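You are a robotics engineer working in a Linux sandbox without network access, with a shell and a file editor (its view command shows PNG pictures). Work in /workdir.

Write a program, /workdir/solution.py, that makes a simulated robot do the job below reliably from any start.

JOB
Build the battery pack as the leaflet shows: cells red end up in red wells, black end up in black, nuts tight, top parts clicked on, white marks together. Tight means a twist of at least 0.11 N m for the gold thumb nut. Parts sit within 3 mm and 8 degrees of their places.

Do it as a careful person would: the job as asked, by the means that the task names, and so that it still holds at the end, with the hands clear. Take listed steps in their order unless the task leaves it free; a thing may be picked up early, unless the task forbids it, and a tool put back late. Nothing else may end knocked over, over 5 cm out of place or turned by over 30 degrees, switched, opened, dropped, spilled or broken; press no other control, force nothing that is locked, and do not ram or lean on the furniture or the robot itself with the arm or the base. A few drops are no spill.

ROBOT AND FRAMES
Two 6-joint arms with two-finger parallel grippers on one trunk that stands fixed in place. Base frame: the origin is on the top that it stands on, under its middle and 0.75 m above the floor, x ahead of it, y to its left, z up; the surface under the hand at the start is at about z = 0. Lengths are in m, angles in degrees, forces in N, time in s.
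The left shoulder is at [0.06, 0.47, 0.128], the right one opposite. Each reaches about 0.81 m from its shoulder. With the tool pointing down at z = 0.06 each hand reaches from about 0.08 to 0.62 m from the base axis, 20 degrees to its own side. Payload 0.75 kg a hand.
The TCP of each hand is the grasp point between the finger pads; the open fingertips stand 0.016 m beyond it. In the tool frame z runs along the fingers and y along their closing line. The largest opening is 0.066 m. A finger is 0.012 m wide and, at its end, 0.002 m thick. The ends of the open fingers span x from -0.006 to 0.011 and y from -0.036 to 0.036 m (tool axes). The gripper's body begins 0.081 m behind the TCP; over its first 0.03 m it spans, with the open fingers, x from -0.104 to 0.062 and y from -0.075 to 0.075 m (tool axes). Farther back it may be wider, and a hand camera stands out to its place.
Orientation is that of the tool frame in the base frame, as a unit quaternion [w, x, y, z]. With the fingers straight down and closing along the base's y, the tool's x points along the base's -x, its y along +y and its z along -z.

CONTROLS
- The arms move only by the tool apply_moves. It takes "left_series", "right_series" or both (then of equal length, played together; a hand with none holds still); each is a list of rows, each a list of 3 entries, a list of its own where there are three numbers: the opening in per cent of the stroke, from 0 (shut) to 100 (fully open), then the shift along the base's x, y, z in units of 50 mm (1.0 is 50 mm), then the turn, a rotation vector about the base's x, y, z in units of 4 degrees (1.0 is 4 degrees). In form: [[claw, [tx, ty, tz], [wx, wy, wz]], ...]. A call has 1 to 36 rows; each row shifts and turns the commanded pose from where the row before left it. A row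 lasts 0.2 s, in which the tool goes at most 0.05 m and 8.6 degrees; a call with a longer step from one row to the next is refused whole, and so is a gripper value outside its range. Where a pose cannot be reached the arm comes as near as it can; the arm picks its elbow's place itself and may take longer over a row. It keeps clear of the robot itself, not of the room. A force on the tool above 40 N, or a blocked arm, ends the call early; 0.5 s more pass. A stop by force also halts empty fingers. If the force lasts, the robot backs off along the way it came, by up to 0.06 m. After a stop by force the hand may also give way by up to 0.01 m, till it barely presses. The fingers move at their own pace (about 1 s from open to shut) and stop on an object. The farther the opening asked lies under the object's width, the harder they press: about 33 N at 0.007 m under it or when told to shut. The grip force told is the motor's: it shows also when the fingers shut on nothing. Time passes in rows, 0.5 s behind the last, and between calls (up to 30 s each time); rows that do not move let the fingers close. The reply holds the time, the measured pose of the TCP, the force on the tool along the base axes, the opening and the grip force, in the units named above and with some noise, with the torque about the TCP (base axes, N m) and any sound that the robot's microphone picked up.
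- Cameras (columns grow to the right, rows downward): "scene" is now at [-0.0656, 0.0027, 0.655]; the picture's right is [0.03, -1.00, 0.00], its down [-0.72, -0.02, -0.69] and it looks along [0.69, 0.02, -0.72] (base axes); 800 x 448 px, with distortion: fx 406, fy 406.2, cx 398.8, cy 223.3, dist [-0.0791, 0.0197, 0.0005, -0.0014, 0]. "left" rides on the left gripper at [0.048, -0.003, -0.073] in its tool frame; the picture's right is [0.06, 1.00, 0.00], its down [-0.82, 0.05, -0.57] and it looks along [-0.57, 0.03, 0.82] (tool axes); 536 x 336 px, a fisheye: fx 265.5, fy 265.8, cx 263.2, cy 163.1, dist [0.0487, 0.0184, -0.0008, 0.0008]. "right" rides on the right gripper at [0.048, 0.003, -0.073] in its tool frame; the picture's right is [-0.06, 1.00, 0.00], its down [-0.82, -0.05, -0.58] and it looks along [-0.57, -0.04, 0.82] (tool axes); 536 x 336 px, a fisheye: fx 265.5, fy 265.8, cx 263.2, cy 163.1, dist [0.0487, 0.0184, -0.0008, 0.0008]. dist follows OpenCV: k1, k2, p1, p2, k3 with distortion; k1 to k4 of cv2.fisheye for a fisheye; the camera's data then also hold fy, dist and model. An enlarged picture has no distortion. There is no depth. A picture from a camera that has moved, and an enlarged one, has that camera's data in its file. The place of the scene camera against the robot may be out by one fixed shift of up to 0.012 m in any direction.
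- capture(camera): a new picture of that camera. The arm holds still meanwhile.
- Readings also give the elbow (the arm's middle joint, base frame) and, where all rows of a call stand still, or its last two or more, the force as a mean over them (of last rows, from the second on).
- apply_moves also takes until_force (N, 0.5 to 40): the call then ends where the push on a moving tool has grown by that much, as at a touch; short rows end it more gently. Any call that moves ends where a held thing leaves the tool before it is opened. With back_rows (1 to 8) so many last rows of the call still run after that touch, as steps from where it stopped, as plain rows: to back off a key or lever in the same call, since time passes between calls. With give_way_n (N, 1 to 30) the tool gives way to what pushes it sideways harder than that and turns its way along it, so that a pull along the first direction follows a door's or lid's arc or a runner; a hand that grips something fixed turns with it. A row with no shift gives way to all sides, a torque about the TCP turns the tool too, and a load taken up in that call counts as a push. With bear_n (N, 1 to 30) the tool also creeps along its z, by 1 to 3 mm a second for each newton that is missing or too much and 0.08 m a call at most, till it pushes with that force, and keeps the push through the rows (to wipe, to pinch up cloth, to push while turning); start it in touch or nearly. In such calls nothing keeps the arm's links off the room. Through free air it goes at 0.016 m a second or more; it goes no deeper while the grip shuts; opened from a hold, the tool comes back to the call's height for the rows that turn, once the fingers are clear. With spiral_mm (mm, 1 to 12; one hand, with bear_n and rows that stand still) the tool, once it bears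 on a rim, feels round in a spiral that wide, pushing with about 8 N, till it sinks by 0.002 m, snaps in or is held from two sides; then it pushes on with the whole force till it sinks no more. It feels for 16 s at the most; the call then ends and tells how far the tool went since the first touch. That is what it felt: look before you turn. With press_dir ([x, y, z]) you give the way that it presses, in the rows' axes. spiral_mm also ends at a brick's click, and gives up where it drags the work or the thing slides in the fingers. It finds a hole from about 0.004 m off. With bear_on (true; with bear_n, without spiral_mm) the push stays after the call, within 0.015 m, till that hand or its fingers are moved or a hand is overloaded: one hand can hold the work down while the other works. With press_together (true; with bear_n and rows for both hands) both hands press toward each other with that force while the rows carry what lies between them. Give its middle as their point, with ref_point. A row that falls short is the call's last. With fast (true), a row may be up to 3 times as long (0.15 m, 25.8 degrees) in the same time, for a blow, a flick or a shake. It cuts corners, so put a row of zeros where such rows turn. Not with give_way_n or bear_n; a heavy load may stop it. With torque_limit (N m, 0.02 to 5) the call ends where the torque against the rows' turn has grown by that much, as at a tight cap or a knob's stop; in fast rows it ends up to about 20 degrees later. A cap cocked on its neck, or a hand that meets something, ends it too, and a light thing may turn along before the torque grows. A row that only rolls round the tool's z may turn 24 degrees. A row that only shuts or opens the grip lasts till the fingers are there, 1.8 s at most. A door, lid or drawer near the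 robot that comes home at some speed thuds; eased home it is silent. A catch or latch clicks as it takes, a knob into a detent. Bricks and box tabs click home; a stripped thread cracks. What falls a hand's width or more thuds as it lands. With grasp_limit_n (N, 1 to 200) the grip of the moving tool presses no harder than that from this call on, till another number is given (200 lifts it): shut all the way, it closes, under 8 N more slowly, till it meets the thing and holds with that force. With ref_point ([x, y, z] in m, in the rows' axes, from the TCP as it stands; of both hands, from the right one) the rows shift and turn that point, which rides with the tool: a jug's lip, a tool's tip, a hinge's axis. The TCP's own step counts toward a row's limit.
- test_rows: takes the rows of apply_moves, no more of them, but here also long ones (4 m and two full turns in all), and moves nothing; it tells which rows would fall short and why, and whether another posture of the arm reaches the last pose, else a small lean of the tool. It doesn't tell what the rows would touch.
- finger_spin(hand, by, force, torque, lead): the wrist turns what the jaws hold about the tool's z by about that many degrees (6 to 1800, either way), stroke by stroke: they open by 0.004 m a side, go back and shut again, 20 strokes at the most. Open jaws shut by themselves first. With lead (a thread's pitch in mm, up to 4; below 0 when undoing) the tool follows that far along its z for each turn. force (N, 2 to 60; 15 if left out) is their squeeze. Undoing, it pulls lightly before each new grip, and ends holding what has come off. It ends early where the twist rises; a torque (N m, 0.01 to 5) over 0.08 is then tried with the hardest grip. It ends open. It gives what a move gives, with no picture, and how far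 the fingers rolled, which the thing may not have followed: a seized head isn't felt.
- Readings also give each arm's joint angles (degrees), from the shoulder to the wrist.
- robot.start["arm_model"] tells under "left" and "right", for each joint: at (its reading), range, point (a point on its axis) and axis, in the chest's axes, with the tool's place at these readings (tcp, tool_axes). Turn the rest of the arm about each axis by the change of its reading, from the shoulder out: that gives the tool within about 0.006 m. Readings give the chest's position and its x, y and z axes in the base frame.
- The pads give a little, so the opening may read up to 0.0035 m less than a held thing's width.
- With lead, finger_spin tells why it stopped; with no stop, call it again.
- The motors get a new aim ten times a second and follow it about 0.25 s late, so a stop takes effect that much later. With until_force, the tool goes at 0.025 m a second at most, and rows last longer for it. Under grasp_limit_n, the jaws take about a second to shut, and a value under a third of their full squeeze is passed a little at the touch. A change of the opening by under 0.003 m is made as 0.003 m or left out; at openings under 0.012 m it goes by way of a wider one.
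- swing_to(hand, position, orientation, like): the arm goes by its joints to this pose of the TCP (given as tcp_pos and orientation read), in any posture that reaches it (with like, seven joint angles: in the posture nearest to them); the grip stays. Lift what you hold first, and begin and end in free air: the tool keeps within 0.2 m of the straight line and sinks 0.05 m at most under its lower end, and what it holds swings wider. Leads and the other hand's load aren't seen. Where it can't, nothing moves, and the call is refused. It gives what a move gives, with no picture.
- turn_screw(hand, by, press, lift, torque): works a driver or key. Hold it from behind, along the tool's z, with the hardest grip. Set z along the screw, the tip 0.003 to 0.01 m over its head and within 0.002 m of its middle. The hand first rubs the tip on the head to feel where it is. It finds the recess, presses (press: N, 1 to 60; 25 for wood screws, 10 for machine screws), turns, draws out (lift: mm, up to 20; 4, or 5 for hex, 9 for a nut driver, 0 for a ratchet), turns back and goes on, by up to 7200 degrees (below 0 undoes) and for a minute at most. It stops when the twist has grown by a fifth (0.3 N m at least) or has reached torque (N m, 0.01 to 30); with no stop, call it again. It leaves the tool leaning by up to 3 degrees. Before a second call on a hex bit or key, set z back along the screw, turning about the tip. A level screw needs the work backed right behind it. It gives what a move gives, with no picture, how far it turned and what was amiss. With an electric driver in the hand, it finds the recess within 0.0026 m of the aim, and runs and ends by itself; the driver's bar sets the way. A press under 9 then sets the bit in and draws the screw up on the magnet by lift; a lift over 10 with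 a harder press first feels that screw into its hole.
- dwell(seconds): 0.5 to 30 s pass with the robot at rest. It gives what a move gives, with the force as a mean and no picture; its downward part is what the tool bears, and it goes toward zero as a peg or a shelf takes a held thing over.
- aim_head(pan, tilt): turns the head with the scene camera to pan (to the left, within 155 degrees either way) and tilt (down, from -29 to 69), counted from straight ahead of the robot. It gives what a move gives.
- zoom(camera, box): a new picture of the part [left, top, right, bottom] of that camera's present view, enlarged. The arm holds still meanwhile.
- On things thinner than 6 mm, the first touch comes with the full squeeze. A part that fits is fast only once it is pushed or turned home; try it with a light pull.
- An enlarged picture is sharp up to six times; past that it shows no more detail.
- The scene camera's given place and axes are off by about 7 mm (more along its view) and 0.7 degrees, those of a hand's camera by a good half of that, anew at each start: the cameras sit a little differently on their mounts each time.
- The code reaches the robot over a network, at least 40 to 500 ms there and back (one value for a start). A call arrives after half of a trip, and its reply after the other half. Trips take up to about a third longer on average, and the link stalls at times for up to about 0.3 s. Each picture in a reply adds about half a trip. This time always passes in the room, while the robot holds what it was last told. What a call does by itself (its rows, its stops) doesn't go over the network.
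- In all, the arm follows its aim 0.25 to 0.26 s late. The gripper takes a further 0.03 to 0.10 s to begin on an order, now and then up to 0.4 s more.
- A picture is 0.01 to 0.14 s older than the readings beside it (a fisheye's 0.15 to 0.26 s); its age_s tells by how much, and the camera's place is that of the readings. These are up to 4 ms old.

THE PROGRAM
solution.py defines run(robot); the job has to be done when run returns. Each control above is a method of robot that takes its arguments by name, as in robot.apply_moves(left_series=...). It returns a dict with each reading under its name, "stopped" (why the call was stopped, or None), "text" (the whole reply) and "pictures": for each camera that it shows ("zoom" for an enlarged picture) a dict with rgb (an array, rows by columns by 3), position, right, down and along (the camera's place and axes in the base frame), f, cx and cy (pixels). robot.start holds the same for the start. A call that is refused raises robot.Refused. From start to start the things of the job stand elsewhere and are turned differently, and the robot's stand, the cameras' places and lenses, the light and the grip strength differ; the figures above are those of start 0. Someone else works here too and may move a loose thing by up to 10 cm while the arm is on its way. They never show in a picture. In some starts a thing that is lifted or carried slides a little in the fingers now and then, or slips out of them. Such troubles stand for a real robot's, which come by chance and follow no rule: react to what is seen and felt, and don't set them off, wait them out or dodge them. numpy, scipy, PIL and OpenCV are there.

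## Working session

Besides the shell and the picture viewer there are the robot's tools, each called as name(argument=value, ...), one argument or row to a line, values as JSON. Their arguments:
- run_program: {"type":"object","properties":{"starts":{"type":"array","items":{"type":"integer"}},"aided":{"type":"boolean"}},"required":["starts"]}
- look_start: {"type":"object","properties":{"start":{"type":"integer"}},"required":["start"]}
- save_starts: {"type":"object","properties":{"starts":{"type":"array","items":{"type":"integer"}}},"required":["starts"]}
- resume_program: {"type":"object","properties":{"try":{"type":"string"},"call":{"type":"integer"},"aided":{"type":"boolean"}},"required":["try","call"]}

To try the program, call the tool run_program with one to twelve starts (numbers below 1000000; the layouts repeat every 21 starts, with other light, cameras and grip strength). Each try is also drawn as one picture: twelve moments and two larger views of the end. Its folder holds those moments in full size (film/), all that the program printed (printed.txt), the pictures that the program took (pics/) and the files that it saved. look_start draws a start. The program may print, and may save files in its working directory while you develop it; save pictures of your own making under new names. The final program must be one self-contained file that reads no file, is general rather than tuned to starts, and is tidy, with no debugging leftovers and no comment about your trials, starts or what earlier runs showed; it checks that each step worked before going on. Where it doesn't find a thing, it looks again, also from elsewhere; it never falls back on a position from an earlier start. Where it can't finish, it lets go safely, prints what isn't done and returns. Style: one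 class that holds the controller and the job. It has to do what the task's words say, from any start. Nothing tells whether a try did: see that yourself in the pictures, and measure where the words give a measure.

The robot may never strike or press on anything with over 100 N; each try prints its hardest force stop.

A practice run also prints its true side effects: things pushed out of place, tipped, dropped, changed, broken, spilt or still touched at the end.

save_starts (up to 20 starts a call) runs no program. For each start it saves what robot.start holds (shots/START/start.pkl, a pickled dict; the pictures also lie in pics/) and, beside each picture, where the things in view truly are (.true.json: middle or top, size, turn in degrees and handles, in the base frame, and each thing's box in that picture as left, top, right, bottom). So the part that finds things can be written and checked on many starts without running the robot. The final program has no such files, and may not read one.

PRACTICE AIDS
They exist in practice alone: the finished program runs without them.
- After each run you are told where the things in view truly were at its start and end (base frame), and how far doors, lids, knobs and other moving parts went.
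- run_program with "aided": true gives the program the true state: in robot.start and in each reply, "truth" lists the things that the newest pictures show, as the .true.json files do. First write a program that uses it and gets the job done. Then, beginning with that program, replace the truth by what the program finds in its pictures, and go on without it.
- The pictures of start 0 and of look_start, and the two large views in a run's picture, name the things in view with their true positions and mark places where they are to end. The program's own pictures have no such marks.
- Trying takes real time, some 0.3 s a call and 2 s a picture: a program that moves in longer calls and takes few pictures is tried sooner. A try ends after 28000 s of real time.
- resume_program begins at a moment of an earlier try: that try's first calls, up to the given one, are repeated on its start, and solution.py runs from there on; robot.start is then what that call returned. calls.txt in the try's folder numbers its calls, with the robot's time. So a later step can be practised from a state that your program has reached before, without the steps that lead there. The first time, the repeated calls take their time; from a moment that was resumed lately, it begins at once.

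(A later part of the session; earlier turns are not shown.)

```bash
cd /workdir; cat src/40_class.py
```

```text
# ---------------------------------------------------------------- the controller and the job

class PackBuilder:
    """Drives the arms and cameras, keeps a model of the bench, and builds the pack.

    A step that does not work out raises RuntimeError; the job then looks at the bench anew and tries again.
    """

    def __init__(self, robot):
        self.robot = robot
        self.lenses = dict(robot.start['pictures'])
        self.fixtures, self.parts = [], []
        self.eye = self.holder = self.tray = self.plate = None
        self.clicks = 0
        self.arms = [self.new_arm('left', 1), self.new_arm('right', -1)]

    # ------------------------------------------------------------ readings

    def new_arm(self, name, side):
        arm = Record(name=name, side=side, shoulder=np.array([60, 470 * side, 128]), claw=100, held=None, width=0,
                     errors=np.zeros(len(ERROR_SPREAD)), doubt=np.diag(ERROR_SPREAD ** 2), way=np.zeros(6), T=None)
        self.read_arm(arm, self.robot.start)
        arm.given_mount = arm.mount = inverse(tool_pose(arm.shoulder, arm.read)) @ camera_pose(self.lenses[name])
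        self.trust(arm)
        return arm

    def call(self, control, **arguments):
        reply = getattr(self.robot, control)(**arguments)
        self.clicks += 'click' in reply['text']
        for arm in self.arms:
            if arm.name + '_tcp_pos' in reply:
                self.read_arm(arm, reply)
        return reply

    def read_arm(self, arm, reply):
        arm.opening, arm.moment = 1000 * reply[arm.name + '_opening'], np.array(reply[arm.name + '_moment'])
        R = Rotation.from_quat(np.roll(reply[arm.name + '_orientation'], -1)).as_matrix()
        self.follow(arm, pose(1000 * np.array(reply[arm.name + '_tcp_pos']), R))

    def follow(self, arm, reading):
        """Takes in a reading of the hand's pose; what was known to hold only near the last one fades."""
        arm.read = joint_angles(arm.shoulder, reading)
        if arm.T is not None:
            fade = np.ones(len(arm.errors))
            fade[-6:] = np.exp(-apart(arm.T, true_pose(arm, arm.read)) @ [1, 3] / 200)
            arm.errors, arm.doubt = fade * arm.errors, np.outer(fade, fade) * arm.doubt
            arm.doubt += np.diag((1 - fade ** 2) * ERROR_SPREAD ** 2)
        self.picture_arm(arm)

    def picture_arm(self, arm):
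        arm.base, arm.T = arm.shoulder + arm.errors[6:9], true_pose(arm, arm.read)
        arm.bodies = arm_bodies(arm.base, arm.T, arm.opening)
        if arm.held:
            arm.held.T = arm.T @ arm.grip

    def other(self, arm):
        return self.arms[arm is self.arms[0]]

    # ------------------------------------------------------------ moving

    def trust(self, arm):
        """Takes a free arm to be at rest where its command, its sag and its friction put it."""
        arm.aim = arm.read
        arm.command = tool_pose(arm.shoulder, arm.read + sag(arm.read) + FRICTION * arm.way)

    def play(self, arm, path, rest=1, push=None, **limits):
        """Plays a path of joint readings and returns why it was cut short, if it was.

        Each joint is led by its sag and its friction, and by what it takes to bear down with the forces of a push.
        """
        rows = []
        for k, read in enumerate(path):
            arm.way = np.where(np.abs(read - arm.aim) > 0.003, np.sign(read - arm.aim), arm.way)
            lead = sag(read) + FRICTION * arm.way
            if push:
                lever = np.degrees(jacobian(arm.base, read + arm.errors[:6], push.point)[2])
                lead = lead - push.forces[k] * lever / STIFFNESS
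            target = tool_pose(arm.shoulder, read + lead)
            twist = twist_between(arm.command, target)
            count = int(max(norm(twist[:3]) / 48, norm(twist[3:]) / 8.3)) + 1
            rows += [[arm.claw, list(twist[:3] / count / 50), list(twist[3:] / count / 4)]] * count
            arm.aim, arm.command = read, target
        rows += [[arm.claw, [0, 0, 0], [0, 0, 0]]] * rest
        for first in range(0, len(rows), 36):
            reply = self.call('apply_moves', **{arm.name + '_series': rows[first:first + 36]}, **limits)
            if reply['stopped']:
                arm.aim, arm.command = arm.read, tool_pose(arm.shoulder, arm.read)
                return reply['stopped']
            if 'out of reach' in reply['text']:
                self.trust(arm)
                return 'a pose was out of reach'
        return None

    def drive(self, arm, path, rest=1, push=None):
        """Plays a path that has to run to its end."""
        if stopped := self.play(arm, path, rest, push):
            self.play(arm, [arm.aim], 2)
            self.trust(arm)
            raise RuntimeError(f'the {arm.name} arm was stopped ({stopped})')

    def set_jaws(self, arm, opening):
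        arm.claw = float(np.clip(100 * opening / FULL_OPENING, 0, 100))
        self.drive(arm, [], rest=3)

    def glide(self, arm, T, pace=10):
        """Moves the hand on a straight line."""
        start = true_pose(arm, arm.aim)
        count = int(apart(start, T) @ [1, 3] / pace) + 1
        self.drive(arm, [reading_for(arm, between(start, T, (k + 1) / count)) for k in range(count)])

    def nudge(self, arm, T, point, slack, pace=6):
        """Moves the hand a short way, sparing joints that would have to turn back against their friction.

        slack tells how much a miss of the point and of the hand's turn matters along each axis.
        """
        wanted = wrap(reading_for(arm, T) - arm.aim)
        J = jacobian(arm.base, arm.aim + arm.errors[:6], point) / np.array(slack)[:, None]
        choices = []
        for used in itertools.product((0, 1), repeat=6):
            A = J * used
            step = np.linalg.solve(A.T @ A + 1e-3 * np.eye(6), A.T @ J @ wanted)
            unsure = (step * arm.way < 0) * 0.7 * FRICTION + 0.03 * np.abs(step) + 0.01 * np.array(used)
            choices.append((norm(J @ (step - wanted)) ** 2 + norm(J * unsure) ** 2, step))
        step = min(choices, key=lambda choice: choice[0])[1]
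        count = int(norm(jacobian(arm.base, arm.aim)[:3] @ step) / pace) + 1
        self.drive(arm, [arm.aim + step * (k + 1) / count for k in range(count)])

    def settle(self, arm, T, point, slack, tries=6):
        """Nudges a free hand till it is at a pose, within the slack."""
        local = place(inverse(T), point)
        for _ in range(tries):
            self.trust(arm)
            miss = np.r_[place(arm.T, local) - point, twist_between(T, arm.T)[3:]]
            if norm(miss / slack) < 1.2:
                break
            self.nudge(arm, T, point, slack)
        self.trust(arm)

    def obstacles(self, arm=None, without=None):
        """All that an arm must not run into."""
        held = [one.held for one in self.arms] + [without]
        bodies = self.fixtures + [part for part in self.parts if not among(part, held)]
        return obstacle_set(bodies + (self.other(arm).bodies if arm else []))

    def travel(self, arm, T, opening=None):
        """Swings the arm by its joints to a pose, raised at the shoulder as far as the things on the way ask."""
        if opening is not None:
            arm.claw = float(np.clip(100 * opening / FULL_OPENING, 0, 100))
        start, goal, obstacles = arm.read, reading_for(arm, T), self.obstacles(arm)

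        def rows_for(a, b):
            return max(np.abs(b - a).max() / 6, apart(true_pose(arm, a), true_pose(arm, b))[0] / 35) + 1e-3

        def cost_of(a, b, limit):
            cost = 0.15 * rows_for(a, b)
            for share in np.linspace(1, 0, int(1.5 * rows_for(a, b)) + 1, endpoint=False):
                hand = true_pose(arm, a + share * (b - a))
                held = [body(arm.held.shape, hand @ arm.grip)] if arm.held else []
                cost += crowding(arm_bodies(arm.base, hand, arm.opening) + held, obstacles)
                if cost > limit:
                    break
            return cost

        best, corners = 3 * BLOCKED, None
        for lifts in sorted(itertools.product((0, 4, 9, 16, 26, 40), repeat=2), key=sum):
            way = [start, start - lifts[0] * np.eye(6)[1], goal - lifts[1] * np.eye(6)[1], goal]
            cost = 0.15 * sum(map(rows_for, way, way[1:]))
            for a, b in ((way[1], way[2]), (way[0], way[1]), (way[2], way[3])):
                if cost < best and norm(b - a) > 0:
                    cost += cost_of(a, b, best - cost) - 0.15 * rows_for(a, b)
            if cost < best:
                best, corners = cost, way
        if corners is None:
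            raise RuntimeError(f'no clear way for the {arm.name} arm')
        marks = np.cumsum([0] + list(map(rows_for, corners, corners[1:])))
        count = int(marks[-1]) + 4
        speeds = np.minimum(np.minimum(np.arange(1, count + 1) / 2, np.arange(count, 0, -1) / 4), 1)
        along = np.cumsum(speeds) / speeds.sum() * marks[-1]
        self.trust(arm)
        self.drive(arm, np.array([np.interp(along, marks, joint) for joint in np.transpose(corners)]).T)
        self.trust(arm)

    def park(self, arm):
        T = pose([330, 620 * arm.side, 260], tool(30 * arm.side, 0))
        if apart(arm.T, T)[0] > 60:
            self.travel(arm, T)

    # ------------------------------------------------------------ looking

    def scene(self):
        return self.fixtures + self.parts + self.arms[0].bodies + self.arms[1].bodies

    def head_view(self, points):
        picture = self.call('zoom', camera='scene', box=zoom_box(self.lenses['scene'], place(inverse(self.eye), points)))
        return make_view(picture['pictures']['zoom'], self.eye, self.scene())

    def hand_view(self, arm, points):
        box = zoom_box(self.lenses[arm.name], place(inverse(arm.T @ arm.mount), points))
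        picture = self.call('zoom', camera=arm.name, box=box)['pictures']['zoom']
        self.follow(arm, camera_pose(picture) @ inverse(arm.given_mount))
        return make_view(picture, arm.T @ arm.mount, [thing for thing in self.scene() if not among(thing, arm.bodies[4:])])

    def both_views(self, arm, points):
        head, hand = self.head_view(points), self.hand_view(arm, points)
        head.scene = self.scene()
        return head, hand

    def hand_freedom(self, arm, view):
        """The unknown motion of a hand with all that rides on it, as far as the arm's errors leave it open."""
        free = freedom([view] + arm.bodies + ([arm.held] if arm.held else []), arm.T[:3, 3], 1, 1)
        free.map = error_map(arm, arm.read)
        free.prior = free.map @ arm.doubt @ free.map.T + np.diag(np.repeat([0.15, 0.04], 3) ** 2)
        return free

    def pack(self):
        return [self.holder, self.plate] + [part for part in self.parts if part.place]

    def pack_freedom(self, shift):
        """The unknown slide of the holder on the tray, with all that is seated on it."""
        return freedom(self.pack(), self.holder.T[:3, 3], [shift, shift, 0.001], [0.001, 0.001, shift / 2])

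    def learn(self, arm, free, view):
        """Updates the arm's errors from where its hand was seen; a great surprise shakes what was learnt before."""
        if free.step @ inverse(free.prior) @ free.step > 40:
            more = np.diag(ERROR_SPREAD ** 2) / 4
            arm.doubt, free.prior = arm.doubt + more, free.prior + free.map @ more @ free.map.T
        gain = arm.doubt @ free.map.T @ inverse(free.prior)
        seen = arm.bodies[4].T
        arm.errors = arm.errors + gain @ free.step
        arm.doubt = arm.doubt - gain @ (free.prior - free.doubt) @ gain.T
        arm.errors[-6:] += twist_between(true_pose(arm, arm.read), seen)
        arm.mount = inverse(seen) @ view.T
        if arm.held:
            arm.grip = inverse(seen) @ arm.held.T
        self.picture_arm(arm)

    def look(self, arm, points, subjects, reach=3):
        """Measures a hand and some parts from both sides. Subjects pairs each part with its doubt in mm and degrees."""
        head, hand = views = self.both_views(arm, points)
        free = self.hand_freedom(arm, hand)
        parts = [part for part, _, _ in subjects]
        pairs = list(itertools.product(views, parts + arm.bodies[:2] + [self.holder])) + [(hand, self.tray)]
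        fit(pairs, [free, freedom([hand], hand.T[:3, 3], 0.15, 0.05), self.pack_freedom(0.7)]
            + [freedom([part], middle(part), shift, twist) for part, shift, twist in subjects], reach)
        for part in parts:
            part.score = agreement(views, part)[0]
            if part.score < 0.5:
                refit(views, part)
        share, count = agreement(views, self.holder)
        if count > 120 and share < 0.25:
            raise RuntimeError('the holder has moved')
        self.learn(arm, free, hand)
        return views

    def floor(self, point):
        return TRAY_FLOOR * (np.abs(place(inverse(self.tray.T), point)[:2]) < TRAY.high[:2]).all()

    def find_fixtures(self):
        """Finds the holder on its tray, which also tells how the head camera truly sits, and the leaflet."""
        self.call('aim_head', pan=0, tilt=52)
        self.lenses['scene'] = self.call('capture', camera='scene')['pictures']['scene']
        self.eye = camera_pose(self.lenses['scene'])
        for y in (0, 200, -200):
            view = self.head_view(around([490, y, 20], [170, 250, 20]))
            found = [recognise(view, blob, [BASE], lambda _: TRAY_FLOOR + WELL_FLOOR)
                     for blob in blobs(view, RED) if 300 < blob.point[0] < 700 and blob.area > 500]
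            if any(holder.score > 0.5 for holder in found):
                break
        else:
            raise RuntimeError('the holder was not found')
        seen = max(found, key=lambda holder: holder.score).T
        T = pose([*seen[:2, 3], TRAY_FLOOR], turn(heading(seen[:, 0]) * Z))
        self.eye = shifted(self.eye, T[:3, 3] - seen[:3, 3])
        self.fixtures = [body(shape, T) for shape in (HOLDER, TRAY, HOLDER_PLATE, BENCH)]
        self.holder, self.tray, self.plate = self.fixtures[:3]
        close = self.head_view(place(T, around([0, 0, 50], [60, 110, 60])))
        views = self.tiles() + [close]
        frees = [freedom(views, self.eye[:3, 3], 7, 0.7), freedom(self.fixtures, T[:3, 3], [30, 30, 0.01], [0.001, 0.001, 3])]
        fit([(close, self.holder)], frees, 5)
        fit([(close, self.holder)] + [(view, self.tray) for view in views[:-1]], frees, 8)
        self.eye = close.T
        view = self.head_view(around([200, 0, 0], [170, 480, 0]))
        leaflet = [body(shape, leaflet_pose(view).T) for shape in (LEAFLET_FOOT, LEAFLET_SHEET, LEAFLET_RIBS)]
        view.scene += leaflet
        fit([(view, thing) for thing in leaflet[:2]], [freedom(leaflet, middle(leaflet[0]), [10, 10, 0.01], [0.01, 0.01, 3])], 8)
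        if agreement([view], leaflet[0])[0] > 0.3:
            self.fixtures += leaflet

    def tiles(self):
        return [self.head_view(place(self.tray.T, around([-10, y, 20], [190, 230, 20]))) for y in (0, -360, 360)]

    def missing(self):
        return [kind for kind, count in KIT if sum(part.kind is kind for part in self.parts) < count]

    def search(self, view, close_up):
        """Adds the missing parts that a view shows; close_up takes a view of some points by the same camera."""
        for colour in (BLUE, TEAL, WHITE, ORANGE, GREEN, RED, GOLD):
            tried = []
            while kinds := [kind for kind in self.missing() if colour in kind.colours]:
                rest = unexplained(view)
                fresh = [blob for blob in blobs(rest, colour) if blob.area > 120 and in_frame(view, blob.pixel, 40)
                         and self.on_bench(blob.point) and all(norm(blob.pixel - pixel) > 5 for pixel in tried)]
                if not fresh:
                    break
                tried.append(fresh[0].pixel)
                size = max(kind.shape.radius for kind in kinds)
                close = unexplained(close_up(around(fresh[0].point, [1.2 * size, 1.2 * size, 20])))
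                part = recognise(close, Record(point=fresh[0].point, pixel=project(close, fresh[0].point)), kinds, self.floor)
                if part.score > 0.36:
                    part.place, part.fast = None, False
                    self.parts.append(part)
                    view.scene = view.scene + [part]

    def on_bench(self, point):
        x, y, _ = place(inverse(self.tray.T), point)
        return -260 < x < 200 and abs(y) < 620

    def loose(self, kind=None):
        return [part for part in self.parts if not part.place and among(kind, (None, part.kind))
                and not among(part, [arm.held for arm in self.arms])]

    def find_pack(self, view):
        """Follows the holder, which lies loose on the tray, and looks for it farther off if it was moved."""
        pack, marks = self.pack(), [self.holder] + [part for part in self.pack()[2:] if part.kind is COVER]
        before, found = [thing.T for thing in pack], []
        for yaw in (None, 0, 15, -15, 30, -30, 50, -50, 70, -70, 90, -90):
            for thing, T in zip(pack, before):
                thing.T = about(before[0][:3, 3], (yaw or 0) * Z) @ T
            if yaw is not None:
                rough_fit([(view, pack)], [freedom(pack, self.holder.T[:3, 3], [100, 100, 0.001], 0.001)], 120)
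                fit([(view, mark) for mark in marks], [self.pack_freedom(10)], 10)
            fit([(view, mark) for mark in marks], [self.pack_freedom(2)], 4)
            share, count = agreement([view], self.holder)
            found.append((share + 0.15 * (yaw is None), [thing.T for thing in pack]))
            if share > 0.5 or (yaw is None and count < 60):
                break
        for thing, T in zip(pack, max(found, key=lambda one: one[0])[1]):
            thing.T = T

    def survey(self):
        """Forgets the loose parts that are no longer where they were, and looks for those that are missing."""
        views = self.tiles()
        self.find_pack(views[0])
        for part in self.loose():
            share, count = agreement(views, part)
            if count > 15 and share < 0.3:
                self.forget(part)
        for view in views:
            view.scene = self.scene()
            self.search(view, self.head_view)

    def hunt(self, kind):
        """Looks for a part with the arms out of the way, and then from above with the cameras of the hands."""
        for arm in self.arms:
            self.park(arm)
        self.survey()
        for x, y in itertools.product((90, -110), (110, -110, 330, -330)):
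            if self.loose(kind):
                break
            spot, arm = place(self.tray.T, [x, y, 0]), self.arms[y < 0]
            self.park(self.other(arm))
            self.go_to_best(arm, [pose(spot, tool(azimuth, lean)) @ pose(-290 * arm.mount[:3, 2] - arm.mount[:3, 3])
                                  for azimuth in range(0, 360, 30) for lean in (-35, -25, -15)], FULL_OPENING)
            self.search(self.hand_view(arm, around(spot, [130, 140, 0])), lambda points: self.hand_view(arm, points))

    def best_pose(self, arms, poses, opening, without=None):
        """The arm and the one of these hand poses that suit each other best."""
        choices = []
        for arm in arms:
            obstacles, costs = self.obstacles(without=without), posture_cost(arm, np.array(poses))
            choices += [(costs[k] + crowding(arm_bodies(arm.base, poses[k], opening), obstacles), arm, poses[k])
                        for k in costs.argsort()[:40]]
        cost, arm, T = min(choices, key=lambda choice: choice[0])
        if cost >= BLOCKED:
            raise RuntimeError('no hand can get there')
        return arm, T

    def go_to_best(self, arm, poses, opening):
        self.travel(*self.best_pose([arm], poses, 90), opening)

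    def find_mount(self, arm):
        """Finds how a hand's camera truly sits, from the outlines of the fingers at two openings against the tray."""
        spots = [place(self.holder.T, [x, arm.side * y, z]) for x in (-90, -50) for y in (230, 300) for z in (125, 150)]
        self.go_to_best(arm, [pose(spot, tool(0, 0)) for spot in spots], 50)
        pairs = []
        for opening in (50, 16):
            self.set_jaws(arm, opening)
            view = self.hand_view(arm, place(arm.T, around(TIP - 15 * Z, [20, 45, 25])))
            pairs += [(view, tip) for tip in arm.bodies[:2]]
        views = [view for view, _ in pairs[::2]]
        shifts = np.array(list(itertools.product(range(-11, 12), range(-11, 12), range(-17, 18)))) @ view.T[:3, :3].T
        best = shifts[sum(darkness(view, tip, shifts) for view, tip in pairs).argmax()]
        for view in views:
            view.T = shifted(view.T, best)
        fit(pairs, [freedom(views, view.T[:3, 3], 1.5, 0.4)], 1.5)
        arm.mount = inverse(arm.T) @ view.T
        self.note('mount', arm, pairs)

    def calibrate(self, arm):
        """Learns an arm's errors from views of the holder in several postures."""
        self.find_mount(arm)
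        centre = place(self.holder.T, [0, 0, 30])
        azimuth = heading(centre - arm.base)
        for turned, lean, rolled, reach in ((0, 20, 0, 45), (25, 35, 35, 25), (-25, 25, -35, 15)):
            self.go_to_best(arm, [pose(centre + lift * Z, tool(azimuth + turned, lean + more) @ turn(rolled * Z))
                                  @ pose([-40, 0, -140]) for more in (0, 10, 20) for lift in (0, 30, 60, 90)], 30)
            head, hand = self.both_views(arm, np.vstack([place(arm.T, around(TIP - 15 * Z, [20, 35, 25])),
                                                         place(self.holder.T, around([0, 0, 50], [45, 95, 55]))]))
            free = self.hand_freedom(arm, hand)
            rough_fit([(hand, [self.holder]), (head, arm.bodies[:5])], [free], reach)
            marks = [(hand, self.holder), (hand, self.tray)]
            fit(marks + [(hand, part) for part in self.parts], [free], 10)
            fit(marks, [free], 8)
            fit(marks + list(itertools.product((head, hand), arm.bodies[:2])), [free, freedom([hand], hand.T[:3, 3], 1, 0.2)], 3)
            if agreement([hand], self.holder)[0] > 0.4:
                self.learn(arm, free, hand)
            self.picture_arm(arm)
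        self.park(arm)
```

```bash
cd /workdir; cat src/45_handling.py
```

```text
    # ------------------------------------------------------------ planning

    def site(self, arm, part, poses, play, aloft=False):
        """All ways for an arm to hold a part at each of these poses, by pose, spin and grasp, with their costs."""
        kind = part.kind
        holds = [Record(T=inverse(arm.grip), width=arm.width, cost=0)] if arm.held is part else kind.grasps
        spun = np.array(poses)[:, None] @ kind.spins
        hands = spun[:, :, None] @ np.array([hold.T for hold in holds])
        cost = posture_cost(arm, hands) + [1 + hold.cost / 2 for hold in holds]
        return Record(arm=arm, shape=kind.shape, holds=holds, poses=spun, play=play, aloft=aloft, hands=hands,
                      cost=cost, least=cost.min(1), known=set(), obstacles=self.obstacles(without=part))

    def examine(self, site, index):
        """What the arm would touch or hide in one way to hold a part, as a cost."""
        arm, T = site.arm, site.hands[index]
        opening = min(site.holds[index[2]].width + site.play, FULL_OPENING)
        bodies = arm_bodies(arm.base, T, opening)
        cost = crowding(bodies, site.obstacles)
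        if cost < BLOCKED:
            away = T @ pose(-40 * Z) if site.aloft else shifted(T, 45 * Z)
            hidden = cast(bodies[2:], self.eye[:3, 3], unit(place(T, [TIP]) - self.eye[:3, 3]))[3][0] >= 0
            cost += (crowding(bodies[:5], obstacle_set([body(site.shape, site.poses[index[:2]])])) + 2 * hidden
                     + (posture_cost(arm, away) + crowding(arm_bodies(arm.base, away, opening), site.obstacles)) / 4)
        return cost

    def cheapest(self, routes):
        """The cheapest of some routes, each a list of legs that carry a part from one site to another."""
        def charge(site, index, cost):
            site.cost[index] += cost
            site.least[index[0]] = site.cost[index[0]].min(0)

        for _ in range(2500):
            totals = [sum(sum(site.least for site in leg).min(1) + 6 for leg in legs) for legs in routes]
            k = np.argmin([total.min() for total in totals])
            if totals[k].min() >= BLOCKED:
                break
            stops = []
            for leg in routes[k]:
                spots = [min(totals[k].argmin(), len(site.poses) - 1) for site in leg]
                hold = sum(site.least[spot] for site, spot in zip(leg, spots)).argmin()
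                stops += [(site, (spot, site.cost[spot, :, hold].argmin(), hold)) for site, spot in zip(leg, spots)]
            unknown = [(site, index) for site, index in stops if index not in site.known]
            for site, index in unknown:
                site.known.add(index)
                charge(site, index, self.examine(site, index) - 1)
            if unknown:
                continue
            meeting = [arm_bodies(site.arm.base, site.hands[index], 40)[4:] for site, index in stops if site.aloft]
            if meeting and crowding(meeting[0], obstacle_set(meeting[1])) > 1:
                charge(*stops[2], 3)
                continue
            return Record(cost=totals[k].min(), stops=[
                Record(arm=site.arm, aloft=site.aloft, T=site.poses[index[:2]], spin=index[1], hold=site.holds[index[2]])
                for site, index in stops])
        return Record(cost=BLOCKED, stops=[])

    def resting_poses(self, part, rests):
        """Poses in which a part could be laid down on free spots of the tray."""
        others = [thing for thing in self.obstacles(without=part).bodies if not among(thing.shape, (TRAY, BENCH))]
        poses = []
        for R, x, y in itertools.product(rests, (-95, -60, 0), range(-360, 361, 45)):
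            for yaw in range(0, 360 // len(part.kind.spins) if abs(R[2, 2]) > 0.9 else 360, 15):
                turned = turn(yaw * Z) @ R
                rise = -(part.shape.points @ turned[2]).min()
                T = self.tray.T @ pose([x, y, rise] - turned @ part.shape.middle * [1, 1, 0], turned)
                points = shifted(T, 1 * Z)
                points = place(points, part.shape.probes) * [1, 1, 0] + (TRAY_FLOOR + 4) * Z
                if gaps(points, others + [body(TRAY_FITTINGS, self.tray.T)], 14).min() > 13:
                    poses.append(T)
        return poses

    def plan(self, part, seat):
        """How to get a part to its seat: directly, from hand to hand, or by laying it down on the way."""
        starts = [self.site(arm, part, [part.T], 14) for arm in self.arms]
        ends = [self.site(arm, part, [seat], 7) for arm in self.arms]
        routes = [self.cheapest([[leg] for leg in zip(starts, ends)])]
        if routes[0].cost > 22 and part.kind is CELL:
            poses = [pose(point, turn(yaw * Z) @ ON_SIDE) @ pose(-CELL.shape.middle) for yaw in range(0, 360, 30)
                     for point in ([430, -130, 170], [430, 130, 170], [480, 0, 220])]
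            aloft = [self.site(arm, part, poses, 20, aloft=True) for arm in self.arms]
            routes.append(self.cheapest([[(starts[a], aloft[a]), (aloft[1 - a], ends[1 - a])] for a in (0, 1)]))
        if min(route.cost for route in routes) > (60 if part.kind is CELL else 22):
            if poses := self.resting_poses(part, part.kind.rests[:1]):
                laid_down = [self.site(arm, part, poses, 14) for arm in self.arms]
                routes.append(self.cheapest([[(starts[a], laid_down[a]), (laid_down[b], ends[b])]
                                             for a, b in itertools.product((0, 1), repeat=2)]))
        return min(routes, key=lambda route: route.cost)

    def way_for_held(self, arm, choices):
        """The best pose for the held part as it truly lies in the fingers, from the first list of poses that has one."""
        for poses in choices:
            if poses and (stops := self.cheapest([[[self.site(arm, arm.held, poses, 7)]]]).stops):
                return stops[0]
        raise RuntimeError(f'the {arm.name} hand cannot set the {arm.held.kind.name} down as it holds it')

    # ------------------------------------------------------------ handling

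    def region(self, arm, part, *poses):
        """The points that a picture of a part at some poses, and of the fingertips, has to hold."""
        corners = around(part.shape.middle, (part.shape.high - part.shape.low) / 2 + 8)
        tips = place(arm.T, around(TIP - 10 * Z, [12, arm.opening / 2 + 10, 15]))
        return np.vstack([tips] + [place(T, corners) for T in (part.T, *poses)])

    def forget(self, part):
        self.parts = [one for one in self.parts if one is not part]

    def close_on(self, arm, part, hold):
        """Shuts the fingers on a part and checks by their opening that it is between them."""
        self.set_jaws(arm, 0)
        if not -5 < arm.opening - hold.width < 2.5:
            self.set_jaws(arm, hold.width + 14)
            return False
        off_centre = place(inverse(arm.T) @ part.T @ hold.T, TIP)[1]
        arm.held, arm.width, arm.grip = part, hold.width, pose(-off_centre * Y) @ inverse(arm.T) @ part.T
        return True

    def rise(self, arm, height):
        self.glide(arm, shifted(true_pose(arm, arm.aim), height * Z), 6)
        self.trust(arm)

    def pick(self, part, stop):
        arm, hold = stop.arm, stop.hold
        part.T = stop.T
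        rise = place(part.T, part.shape.points)[:, 2].max() - place(part.T @ hold.T, TIP)[2] + 14
        self.park(self.other(arm))
        self.travel(arm, shifted(part.T @ hold.T, rise * Z), hold.width + 14)
        for doubt in (3, 1):
            self.look(arm, self.region(arm, part), [(part, doubt * np.array([1, 1, 0.8]), doubt)], 1 + doubt)
            if part.score < 0.28:
                self.forget(part)
                raise RuntimeError(f'the {part.kind.name} is no longer where it was')
            level(part)
            T = part.T @ hold.T
            self.settle(arm, shifted(T, (rise - 8) * Z), place(T, TIP) + rise * Z, [1, 1, 4, 1, 1, 1], 3)
        self.nudge(arm, T, place(T, TIP), [0.4, 0.4, 0.5, 0.5, 0.5, 0.5])
        self.settle(arm, T, place(T, TIP), [1, 1, 1, 1.2, 1.2, 1.2], 3)
        grasped = self.close_on(arm, part, hold)
        self.rise(arm, rise + 12)
        if not grasped:
            raise RuntimeError(f'the fingers missed the {part.kind.name}')

    def look_at_held(self, arm, *poses, doubt=1.5, host=None):
        part = arm.held
        twist = 2.5 * doubt * min(1, 40 / part.shape.radius)
        self.look(arm, self.region(arm, part, *poses), [(part, doubt, twist)] + ([(host, 0.3, 0.15)] if host else []),
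                  1.5 + doubt)
        if part.score < 0.35:
            raise RuntimeError(f'the {part.kind.name} has slipped')

    def let_go(self, arm, play=8):
        arm.held = None
        self.set_jaws(arm, arm.width + play)

    def hand_over(self, part, give, take):
        giver, taker = give.arm, take.arm
        self.travel(giver, give.T @ inverse(giver.grip))
        self.look_at_held(giver)
        hold = Record(T=inverse(give.T) @ take.T @ take.hold.T, width=take.hold.width)
        self.travel(taker, part.T @ hold.T @ pose(-45 * Z), hold.width + 24)
        for back in (22, 0):
            self.look(taker, self.region(taker, part), [(part, 1, 1)], 4)
            giver.grip = inverse(giver.T) @ part.T
            T = part.T @ hold.T @ pose(-back * Z)
            self.glide(taker, T, 6)
            self.settle(taker, T, place(T, TIP), [0.8, 0.8, 0.8, 1.2, 1.2, 1.2], 4)
        if not self.close_on(taker, part, hold):
            raise RuntimeError('the second hand missed the cell')
        self.let_go(giver, 22)
        self.glide(giver, giver.T @ pose(-45 * Z), 8)
        self.park(giver)

    def lay_down(self, arm, *wishes):
        """Lays the held part on the tray: as wished, or else in any way that it can lie, or just as it is held."""
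        part = arm.held
        anyhow = (self.resting_poses(part, [R]) for R in part.kind.rests + [part.T[:3, :3]])
        T = self.way_for_held(arm, itertools.chain([wishes], anyhow)).T
        self.travel(arm, shifted(T, 25 * Z) @ inverse(arm.grip))
        self.look(arm, self.region(arm, part), [(part, 1.5, 3)])
        self.glide(arm, shifted(T, 8 * Z) @ inverse(arm.grip), 6)
        self.settle(arm, shifted(T, 6 * Z) @ inverse(arm.grip), T[:3, 3], [3, 3, 2, 1, 1, 2], 2)
        self.glide(arm, shifted(T, -2 * Z) @ inverse(arm.grip), 3)
        self.let_go(arm, 12)
        part.T = T
        self.rise(arm, 30)
        self.look(arm, self.region(arm, part), [(part, 3, 3)], 5)

    def bear(self, arm, point, force):
        """Pushes straight down at a point, harder and harder up to a force or till a click, and eases off again."""
        aim, clicks, reached = arm.aim, self.clicks, 0
        for stage in np.linspace(0, force, int(np.ceil(force / 10)) + 1)[1:]:
            stopped = self.play(arm, [aim] * 4, 3, Record(point=point, forces=np.linspace(reached, stage, 5)[1:]))
            self.note('bear', arm)
            reached = 0 if stopped else stage
            if stopped or self.clicks > clicks:
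                break
        self.drive(arm, [aim] * 4, 1, Record(point=point, forces=np.linspace(reached, 0, 5)[1:]))

    def insert(self, arm, target):
        """Lowers the held part into its seat past each of its gates, feeling for the way where it is stopped."""
        part, host = arm.held, self.host(target)
        spin = part.kind.spins[self.way_for_held(arm, [[self.seat(target)]]).spin]
        foot = part.shape.middle - np.sign(target.T[2, 2]) * (part.shape.high - part.shape.low)[2] / 2 * Z
        long = norm(part.shape.high[:2]) / 60
        turns = [0.7 / max(long, 1)] * 2 + [3 if len(part.kind.spins) > 2 else min(0.3 / long, 0.8)]

        def seat():
            return self.seat(target) @ spin

        def offset():
            return np.r_[place(part.T, foot) - place(seat(), foot), twist_between(seat(), part.T)[5]]

        def aim(height, lead=np.zeros(3)):
            T = shifted(about(seat()[:3, 3], lead[2] * Z) @ seat(), [*lead[:2], height])
            return T @ inverse(arm.grip), place(T, foot)

        def look(doubt):
            self.look_at_held(arm, seat(), doubt=doubt, host=host)
            self.note('looked', arm, seat())

        def feel(gate, attempt):
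            lead = np.zeros(3)
            for k in range(9):
                self.nudge(arm, *aim(gate - min(3 + k, 5), lead), [0.15, 0.15, 1, *turns], 3)
                self.note('feel', arm, seat())
                if offset()[2] < gate - 2:
                    break
                bearing = 1.1 * k + 2.4 * attempt
                spot = (0.35 + 0.05 * attempt) * np.sqrt(k) * np.array([np.cos(bearing), np.sin(bearing), 0])
                lead = lead + np.clip(spot - offset()[[0, 1, 3]], -1.2, 1.2) * [1, 1, turns[2] < 3]
                lead = spot + np.clip(lead - spot, [-1.8, -1.8, -1], [1.8, 1.8, 1])
            self.trust(arm)

        self.travel(arm, aim(part.kind.gates[0] + 28)[0])
        look(2)
        for gate in part.kind.gates:
            for attempt in itertools.count():
                if offset()[2] < gate - 1.5:
                    break
                if attempt == 6:
                    raise RuntimeError(f'the {part.kind.name} does not go into its place')
                self.glide(arm, aim(gate + 9)[0], 6)
                self.settle(arm, *aim(gate + 7), [0.8, 0.8, 2, *turns], 3)
                look(0.6)
                self.settle(arm, *aim(gate + 3.5), [0.5, 0.5, 1.5, *turns], 3)
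                feel(gate, attempt)
                look(0.6)
        part.place = target
        if part.kind is NUT:
            self.swing(arm, arm.T, middle(part), 0, self.free_arc(arm, arm.T, part, self.obstacles()), 3)
            self.drive(arm, [arm.aim], 0)
        else:
            self.glide(arm, aim(-1)[0], 3)
            self.note('down', arm, seat())
            self.bear(arm, aim(0)[1], part.kind.push)
            self.note('pushed', arm, seat())

    def press(self, part):
        """Presses a part home with shut fingertips."""
        above = middle(part) + 100 * Z
        top = above - cast([part], above, -Z[None])[0][0] * Z
        turned = [tool(azimuth, lean) for azimuth in range(0, 360, 15) for lean in range(-50, 51, 10)]
        arm, T = self.best_pose(self.arms, [pose(top, R) @ pose(-TIP + 5 * np.sign(R[2, 0].round(3)) * X) for R in turned],
                                0, part)
        hand = inverse(part.T) @ T
        self.park(self.other(arm))
        self.travel(arm, shifted(T, 20 * Z), 0)
        for height in (6, 3):
            self.look(arm, self.region(arm, part), [(part, 0.5, 0.5)])
            self.settle(arm, shifted(part.T @ hand, height * Z), top, [1, 1, 2, 2, 2, 2], 3)
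        self.nudge(arm, shifted(part.T @ hand, -2 * Z), top, [0.4, 0.4, 1, 2, 2, 2], 3)
        self.bear(arm, top, 2 * part.kind.push if part.kind.push < 15 else 34)
        self.rise(arm, 25)
        self.set_jaws(arm, 40)
        return arm

    # ------------------------------------------------------------ the nuts

    def free_arc(self, arm, T, nut, obstacles):
        """By how many degrees a hand is free to go clockwise round a nut from a pose, with its elbow well bent."""
        last = joint_angles(arm.base, T)
        for degrees in np.arange(0, 166, SWING_STEP):
            hand = about(middle(nut), -degrees * Z) @ T
            q = joint_angles(arm.base, hand)
            if (np.abs(q - last).max() > 20 or q[2] - arm.errors[2] < 46 or posture_cost(arm, hand) > 3.6
                    or crowding(arm_bodies(arm.base, hand, NUT_OPENING), obstacles) > 6):
                return max(degrees - SWING_STEP, 0)
            last = q
        return degrees

    def longest_stroke(self, nut):
        """The arm, its first pose and the arc of the longest stroke that turns a nut."""
        obstacles, strokes = self.obstacles(without=nut), []
        for arm, hold in itertools.product(self.arms, NUT.grasps):
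            degrees = 0
            while degrees < 360 and hold.T[2, 2] < -0.55:
                T = nut.T @ hinge(2, -degrees) @ hold.T
                arc = self.free_arc(arm, T, nut, obstacles)
                strokes.append((arc - 60 * hold.T[2, 2], arm, T, arc))
                degrees += arc + SWING_STEP
        return max(strokes, key=lambda stroke: stroke[0])[1:]

    def swing(self, arm, T, axis, first, last, force=0, slide=0 * Z, **limits):
        """Takes a hand round an upright axis between two clockwise angles from a pose, bearing down with a force."""
        shares = np.linspace(0, 1, int(np.ceil(abs(last - first) / SWING_STEP)) + 1)[1:]
        path = [reading_for(arm, shifted(about(axis, -(first + share * (last - first)) * Z) @ T, share * slide))
                for share in shares]
        return self.play(arm, path, 2, Record(point=axis, forces=np.full(len(path), force)), **limits)

    def pull_tight(self, arm, axis, arc):
        """Turns a held nut on in small steps till it resists firmly; returns the twist that it reached, in N m."""
        T, moments = arm.T, []
        for degrees in np.arange(0, min(arc, 44) + 1, 4):
            stopped = self.swing(arm, T, axis, degrees - 4, degrees, 7)
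            moments.append(arm.moment @ arm.T[:3, 2] / arm.T[2, 2])
            self.note('twist', arm, moments)
            if stopped or np.mean(moments[-2:]) - moments[0] > 0.21:
                break
        return np.mean(moments[-2:]) - moments[0]

    def tighten(self, nut):
        """Runs a nut down stroke by stroke, and pulls it tight once it resists.

        Each stroke also draws the pack a little toward its first place, from which the strokes would make it creep.
        """
        def tie():
            nut.T = shifted(self.seat(nut.place), np.clip(self.miss(nut, nut.place)[1], -0.5, 6) * Z)

        def look():
            tie()
            self.look(arm, self.region(arm, nut), [(nut, [0.05, 0.05, 0.6], 0.05), (self.seated(COVER), 0.3, 0.15)])
            self.note('nut', nut)
            if nut.score < 0.25:
                nut.place = None
                raise RuntimeError('the nut is not on its stud')

        tie()
        arm, T, arc = self.longest_stroke(nut)
        self.note('stroke', arm, T, arc)
        hand, home, resists = shifted(T, -middle(nut)), place(self.tray.T, nut.place.T[:3, 3]), False
        self.park(self.other(arm))
        self.travel(arm, shifted(T, 22 * Z), NUT_OPENING)
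        look()
        self.settle(arm, shifted(hand, middle(nut) + 12 * Z), middle(nut), [1.5, 1.5, 3, 1, 1, 2], 3)
        for _ in range(int(3600 / max(arc, 40))):
            look()
            axis, seen, low = middle(nut), nut.T, self.miss(nut, nut.place)[1] < 1.8
            self.settle(arm, shifted(hand, axis), axis, [0.7, 0.7, 1, 0.8, 0.8, 3], 4)
            if not self.close_on(arm, nut, Record(T=inverse(seen) @ arm.T, width=NUT.grasps[0].width)):
                raise RuntimeError('the fingers missed the nut')
            start, slide = true_pose(arm, arm.aim), np.clip(0.2 * (home - axis), -1, 1) * [1, 1, 0]
            if resists:
                nut.fast, resists = self.pull_tight(arm, axis, arc) > 0.16 and low, False
            else:
                resists = bool(self.swing(arm, start, axis, 0, arc, 3, slide, torque_limit=0.1))
            self.drive(arm, [arm.aim], 0)
            self.let_go(arm, NUT_OPENING - arm.width)
            self.trust(arm)
            nut.T = seen
            if nut.fast:
                break
            self.swing(arm, shifted(hand, axis + 1.5 * Z), axis, -twist_between(start, arm.T)[5], 0)
        self.rise(arm, 30)
```

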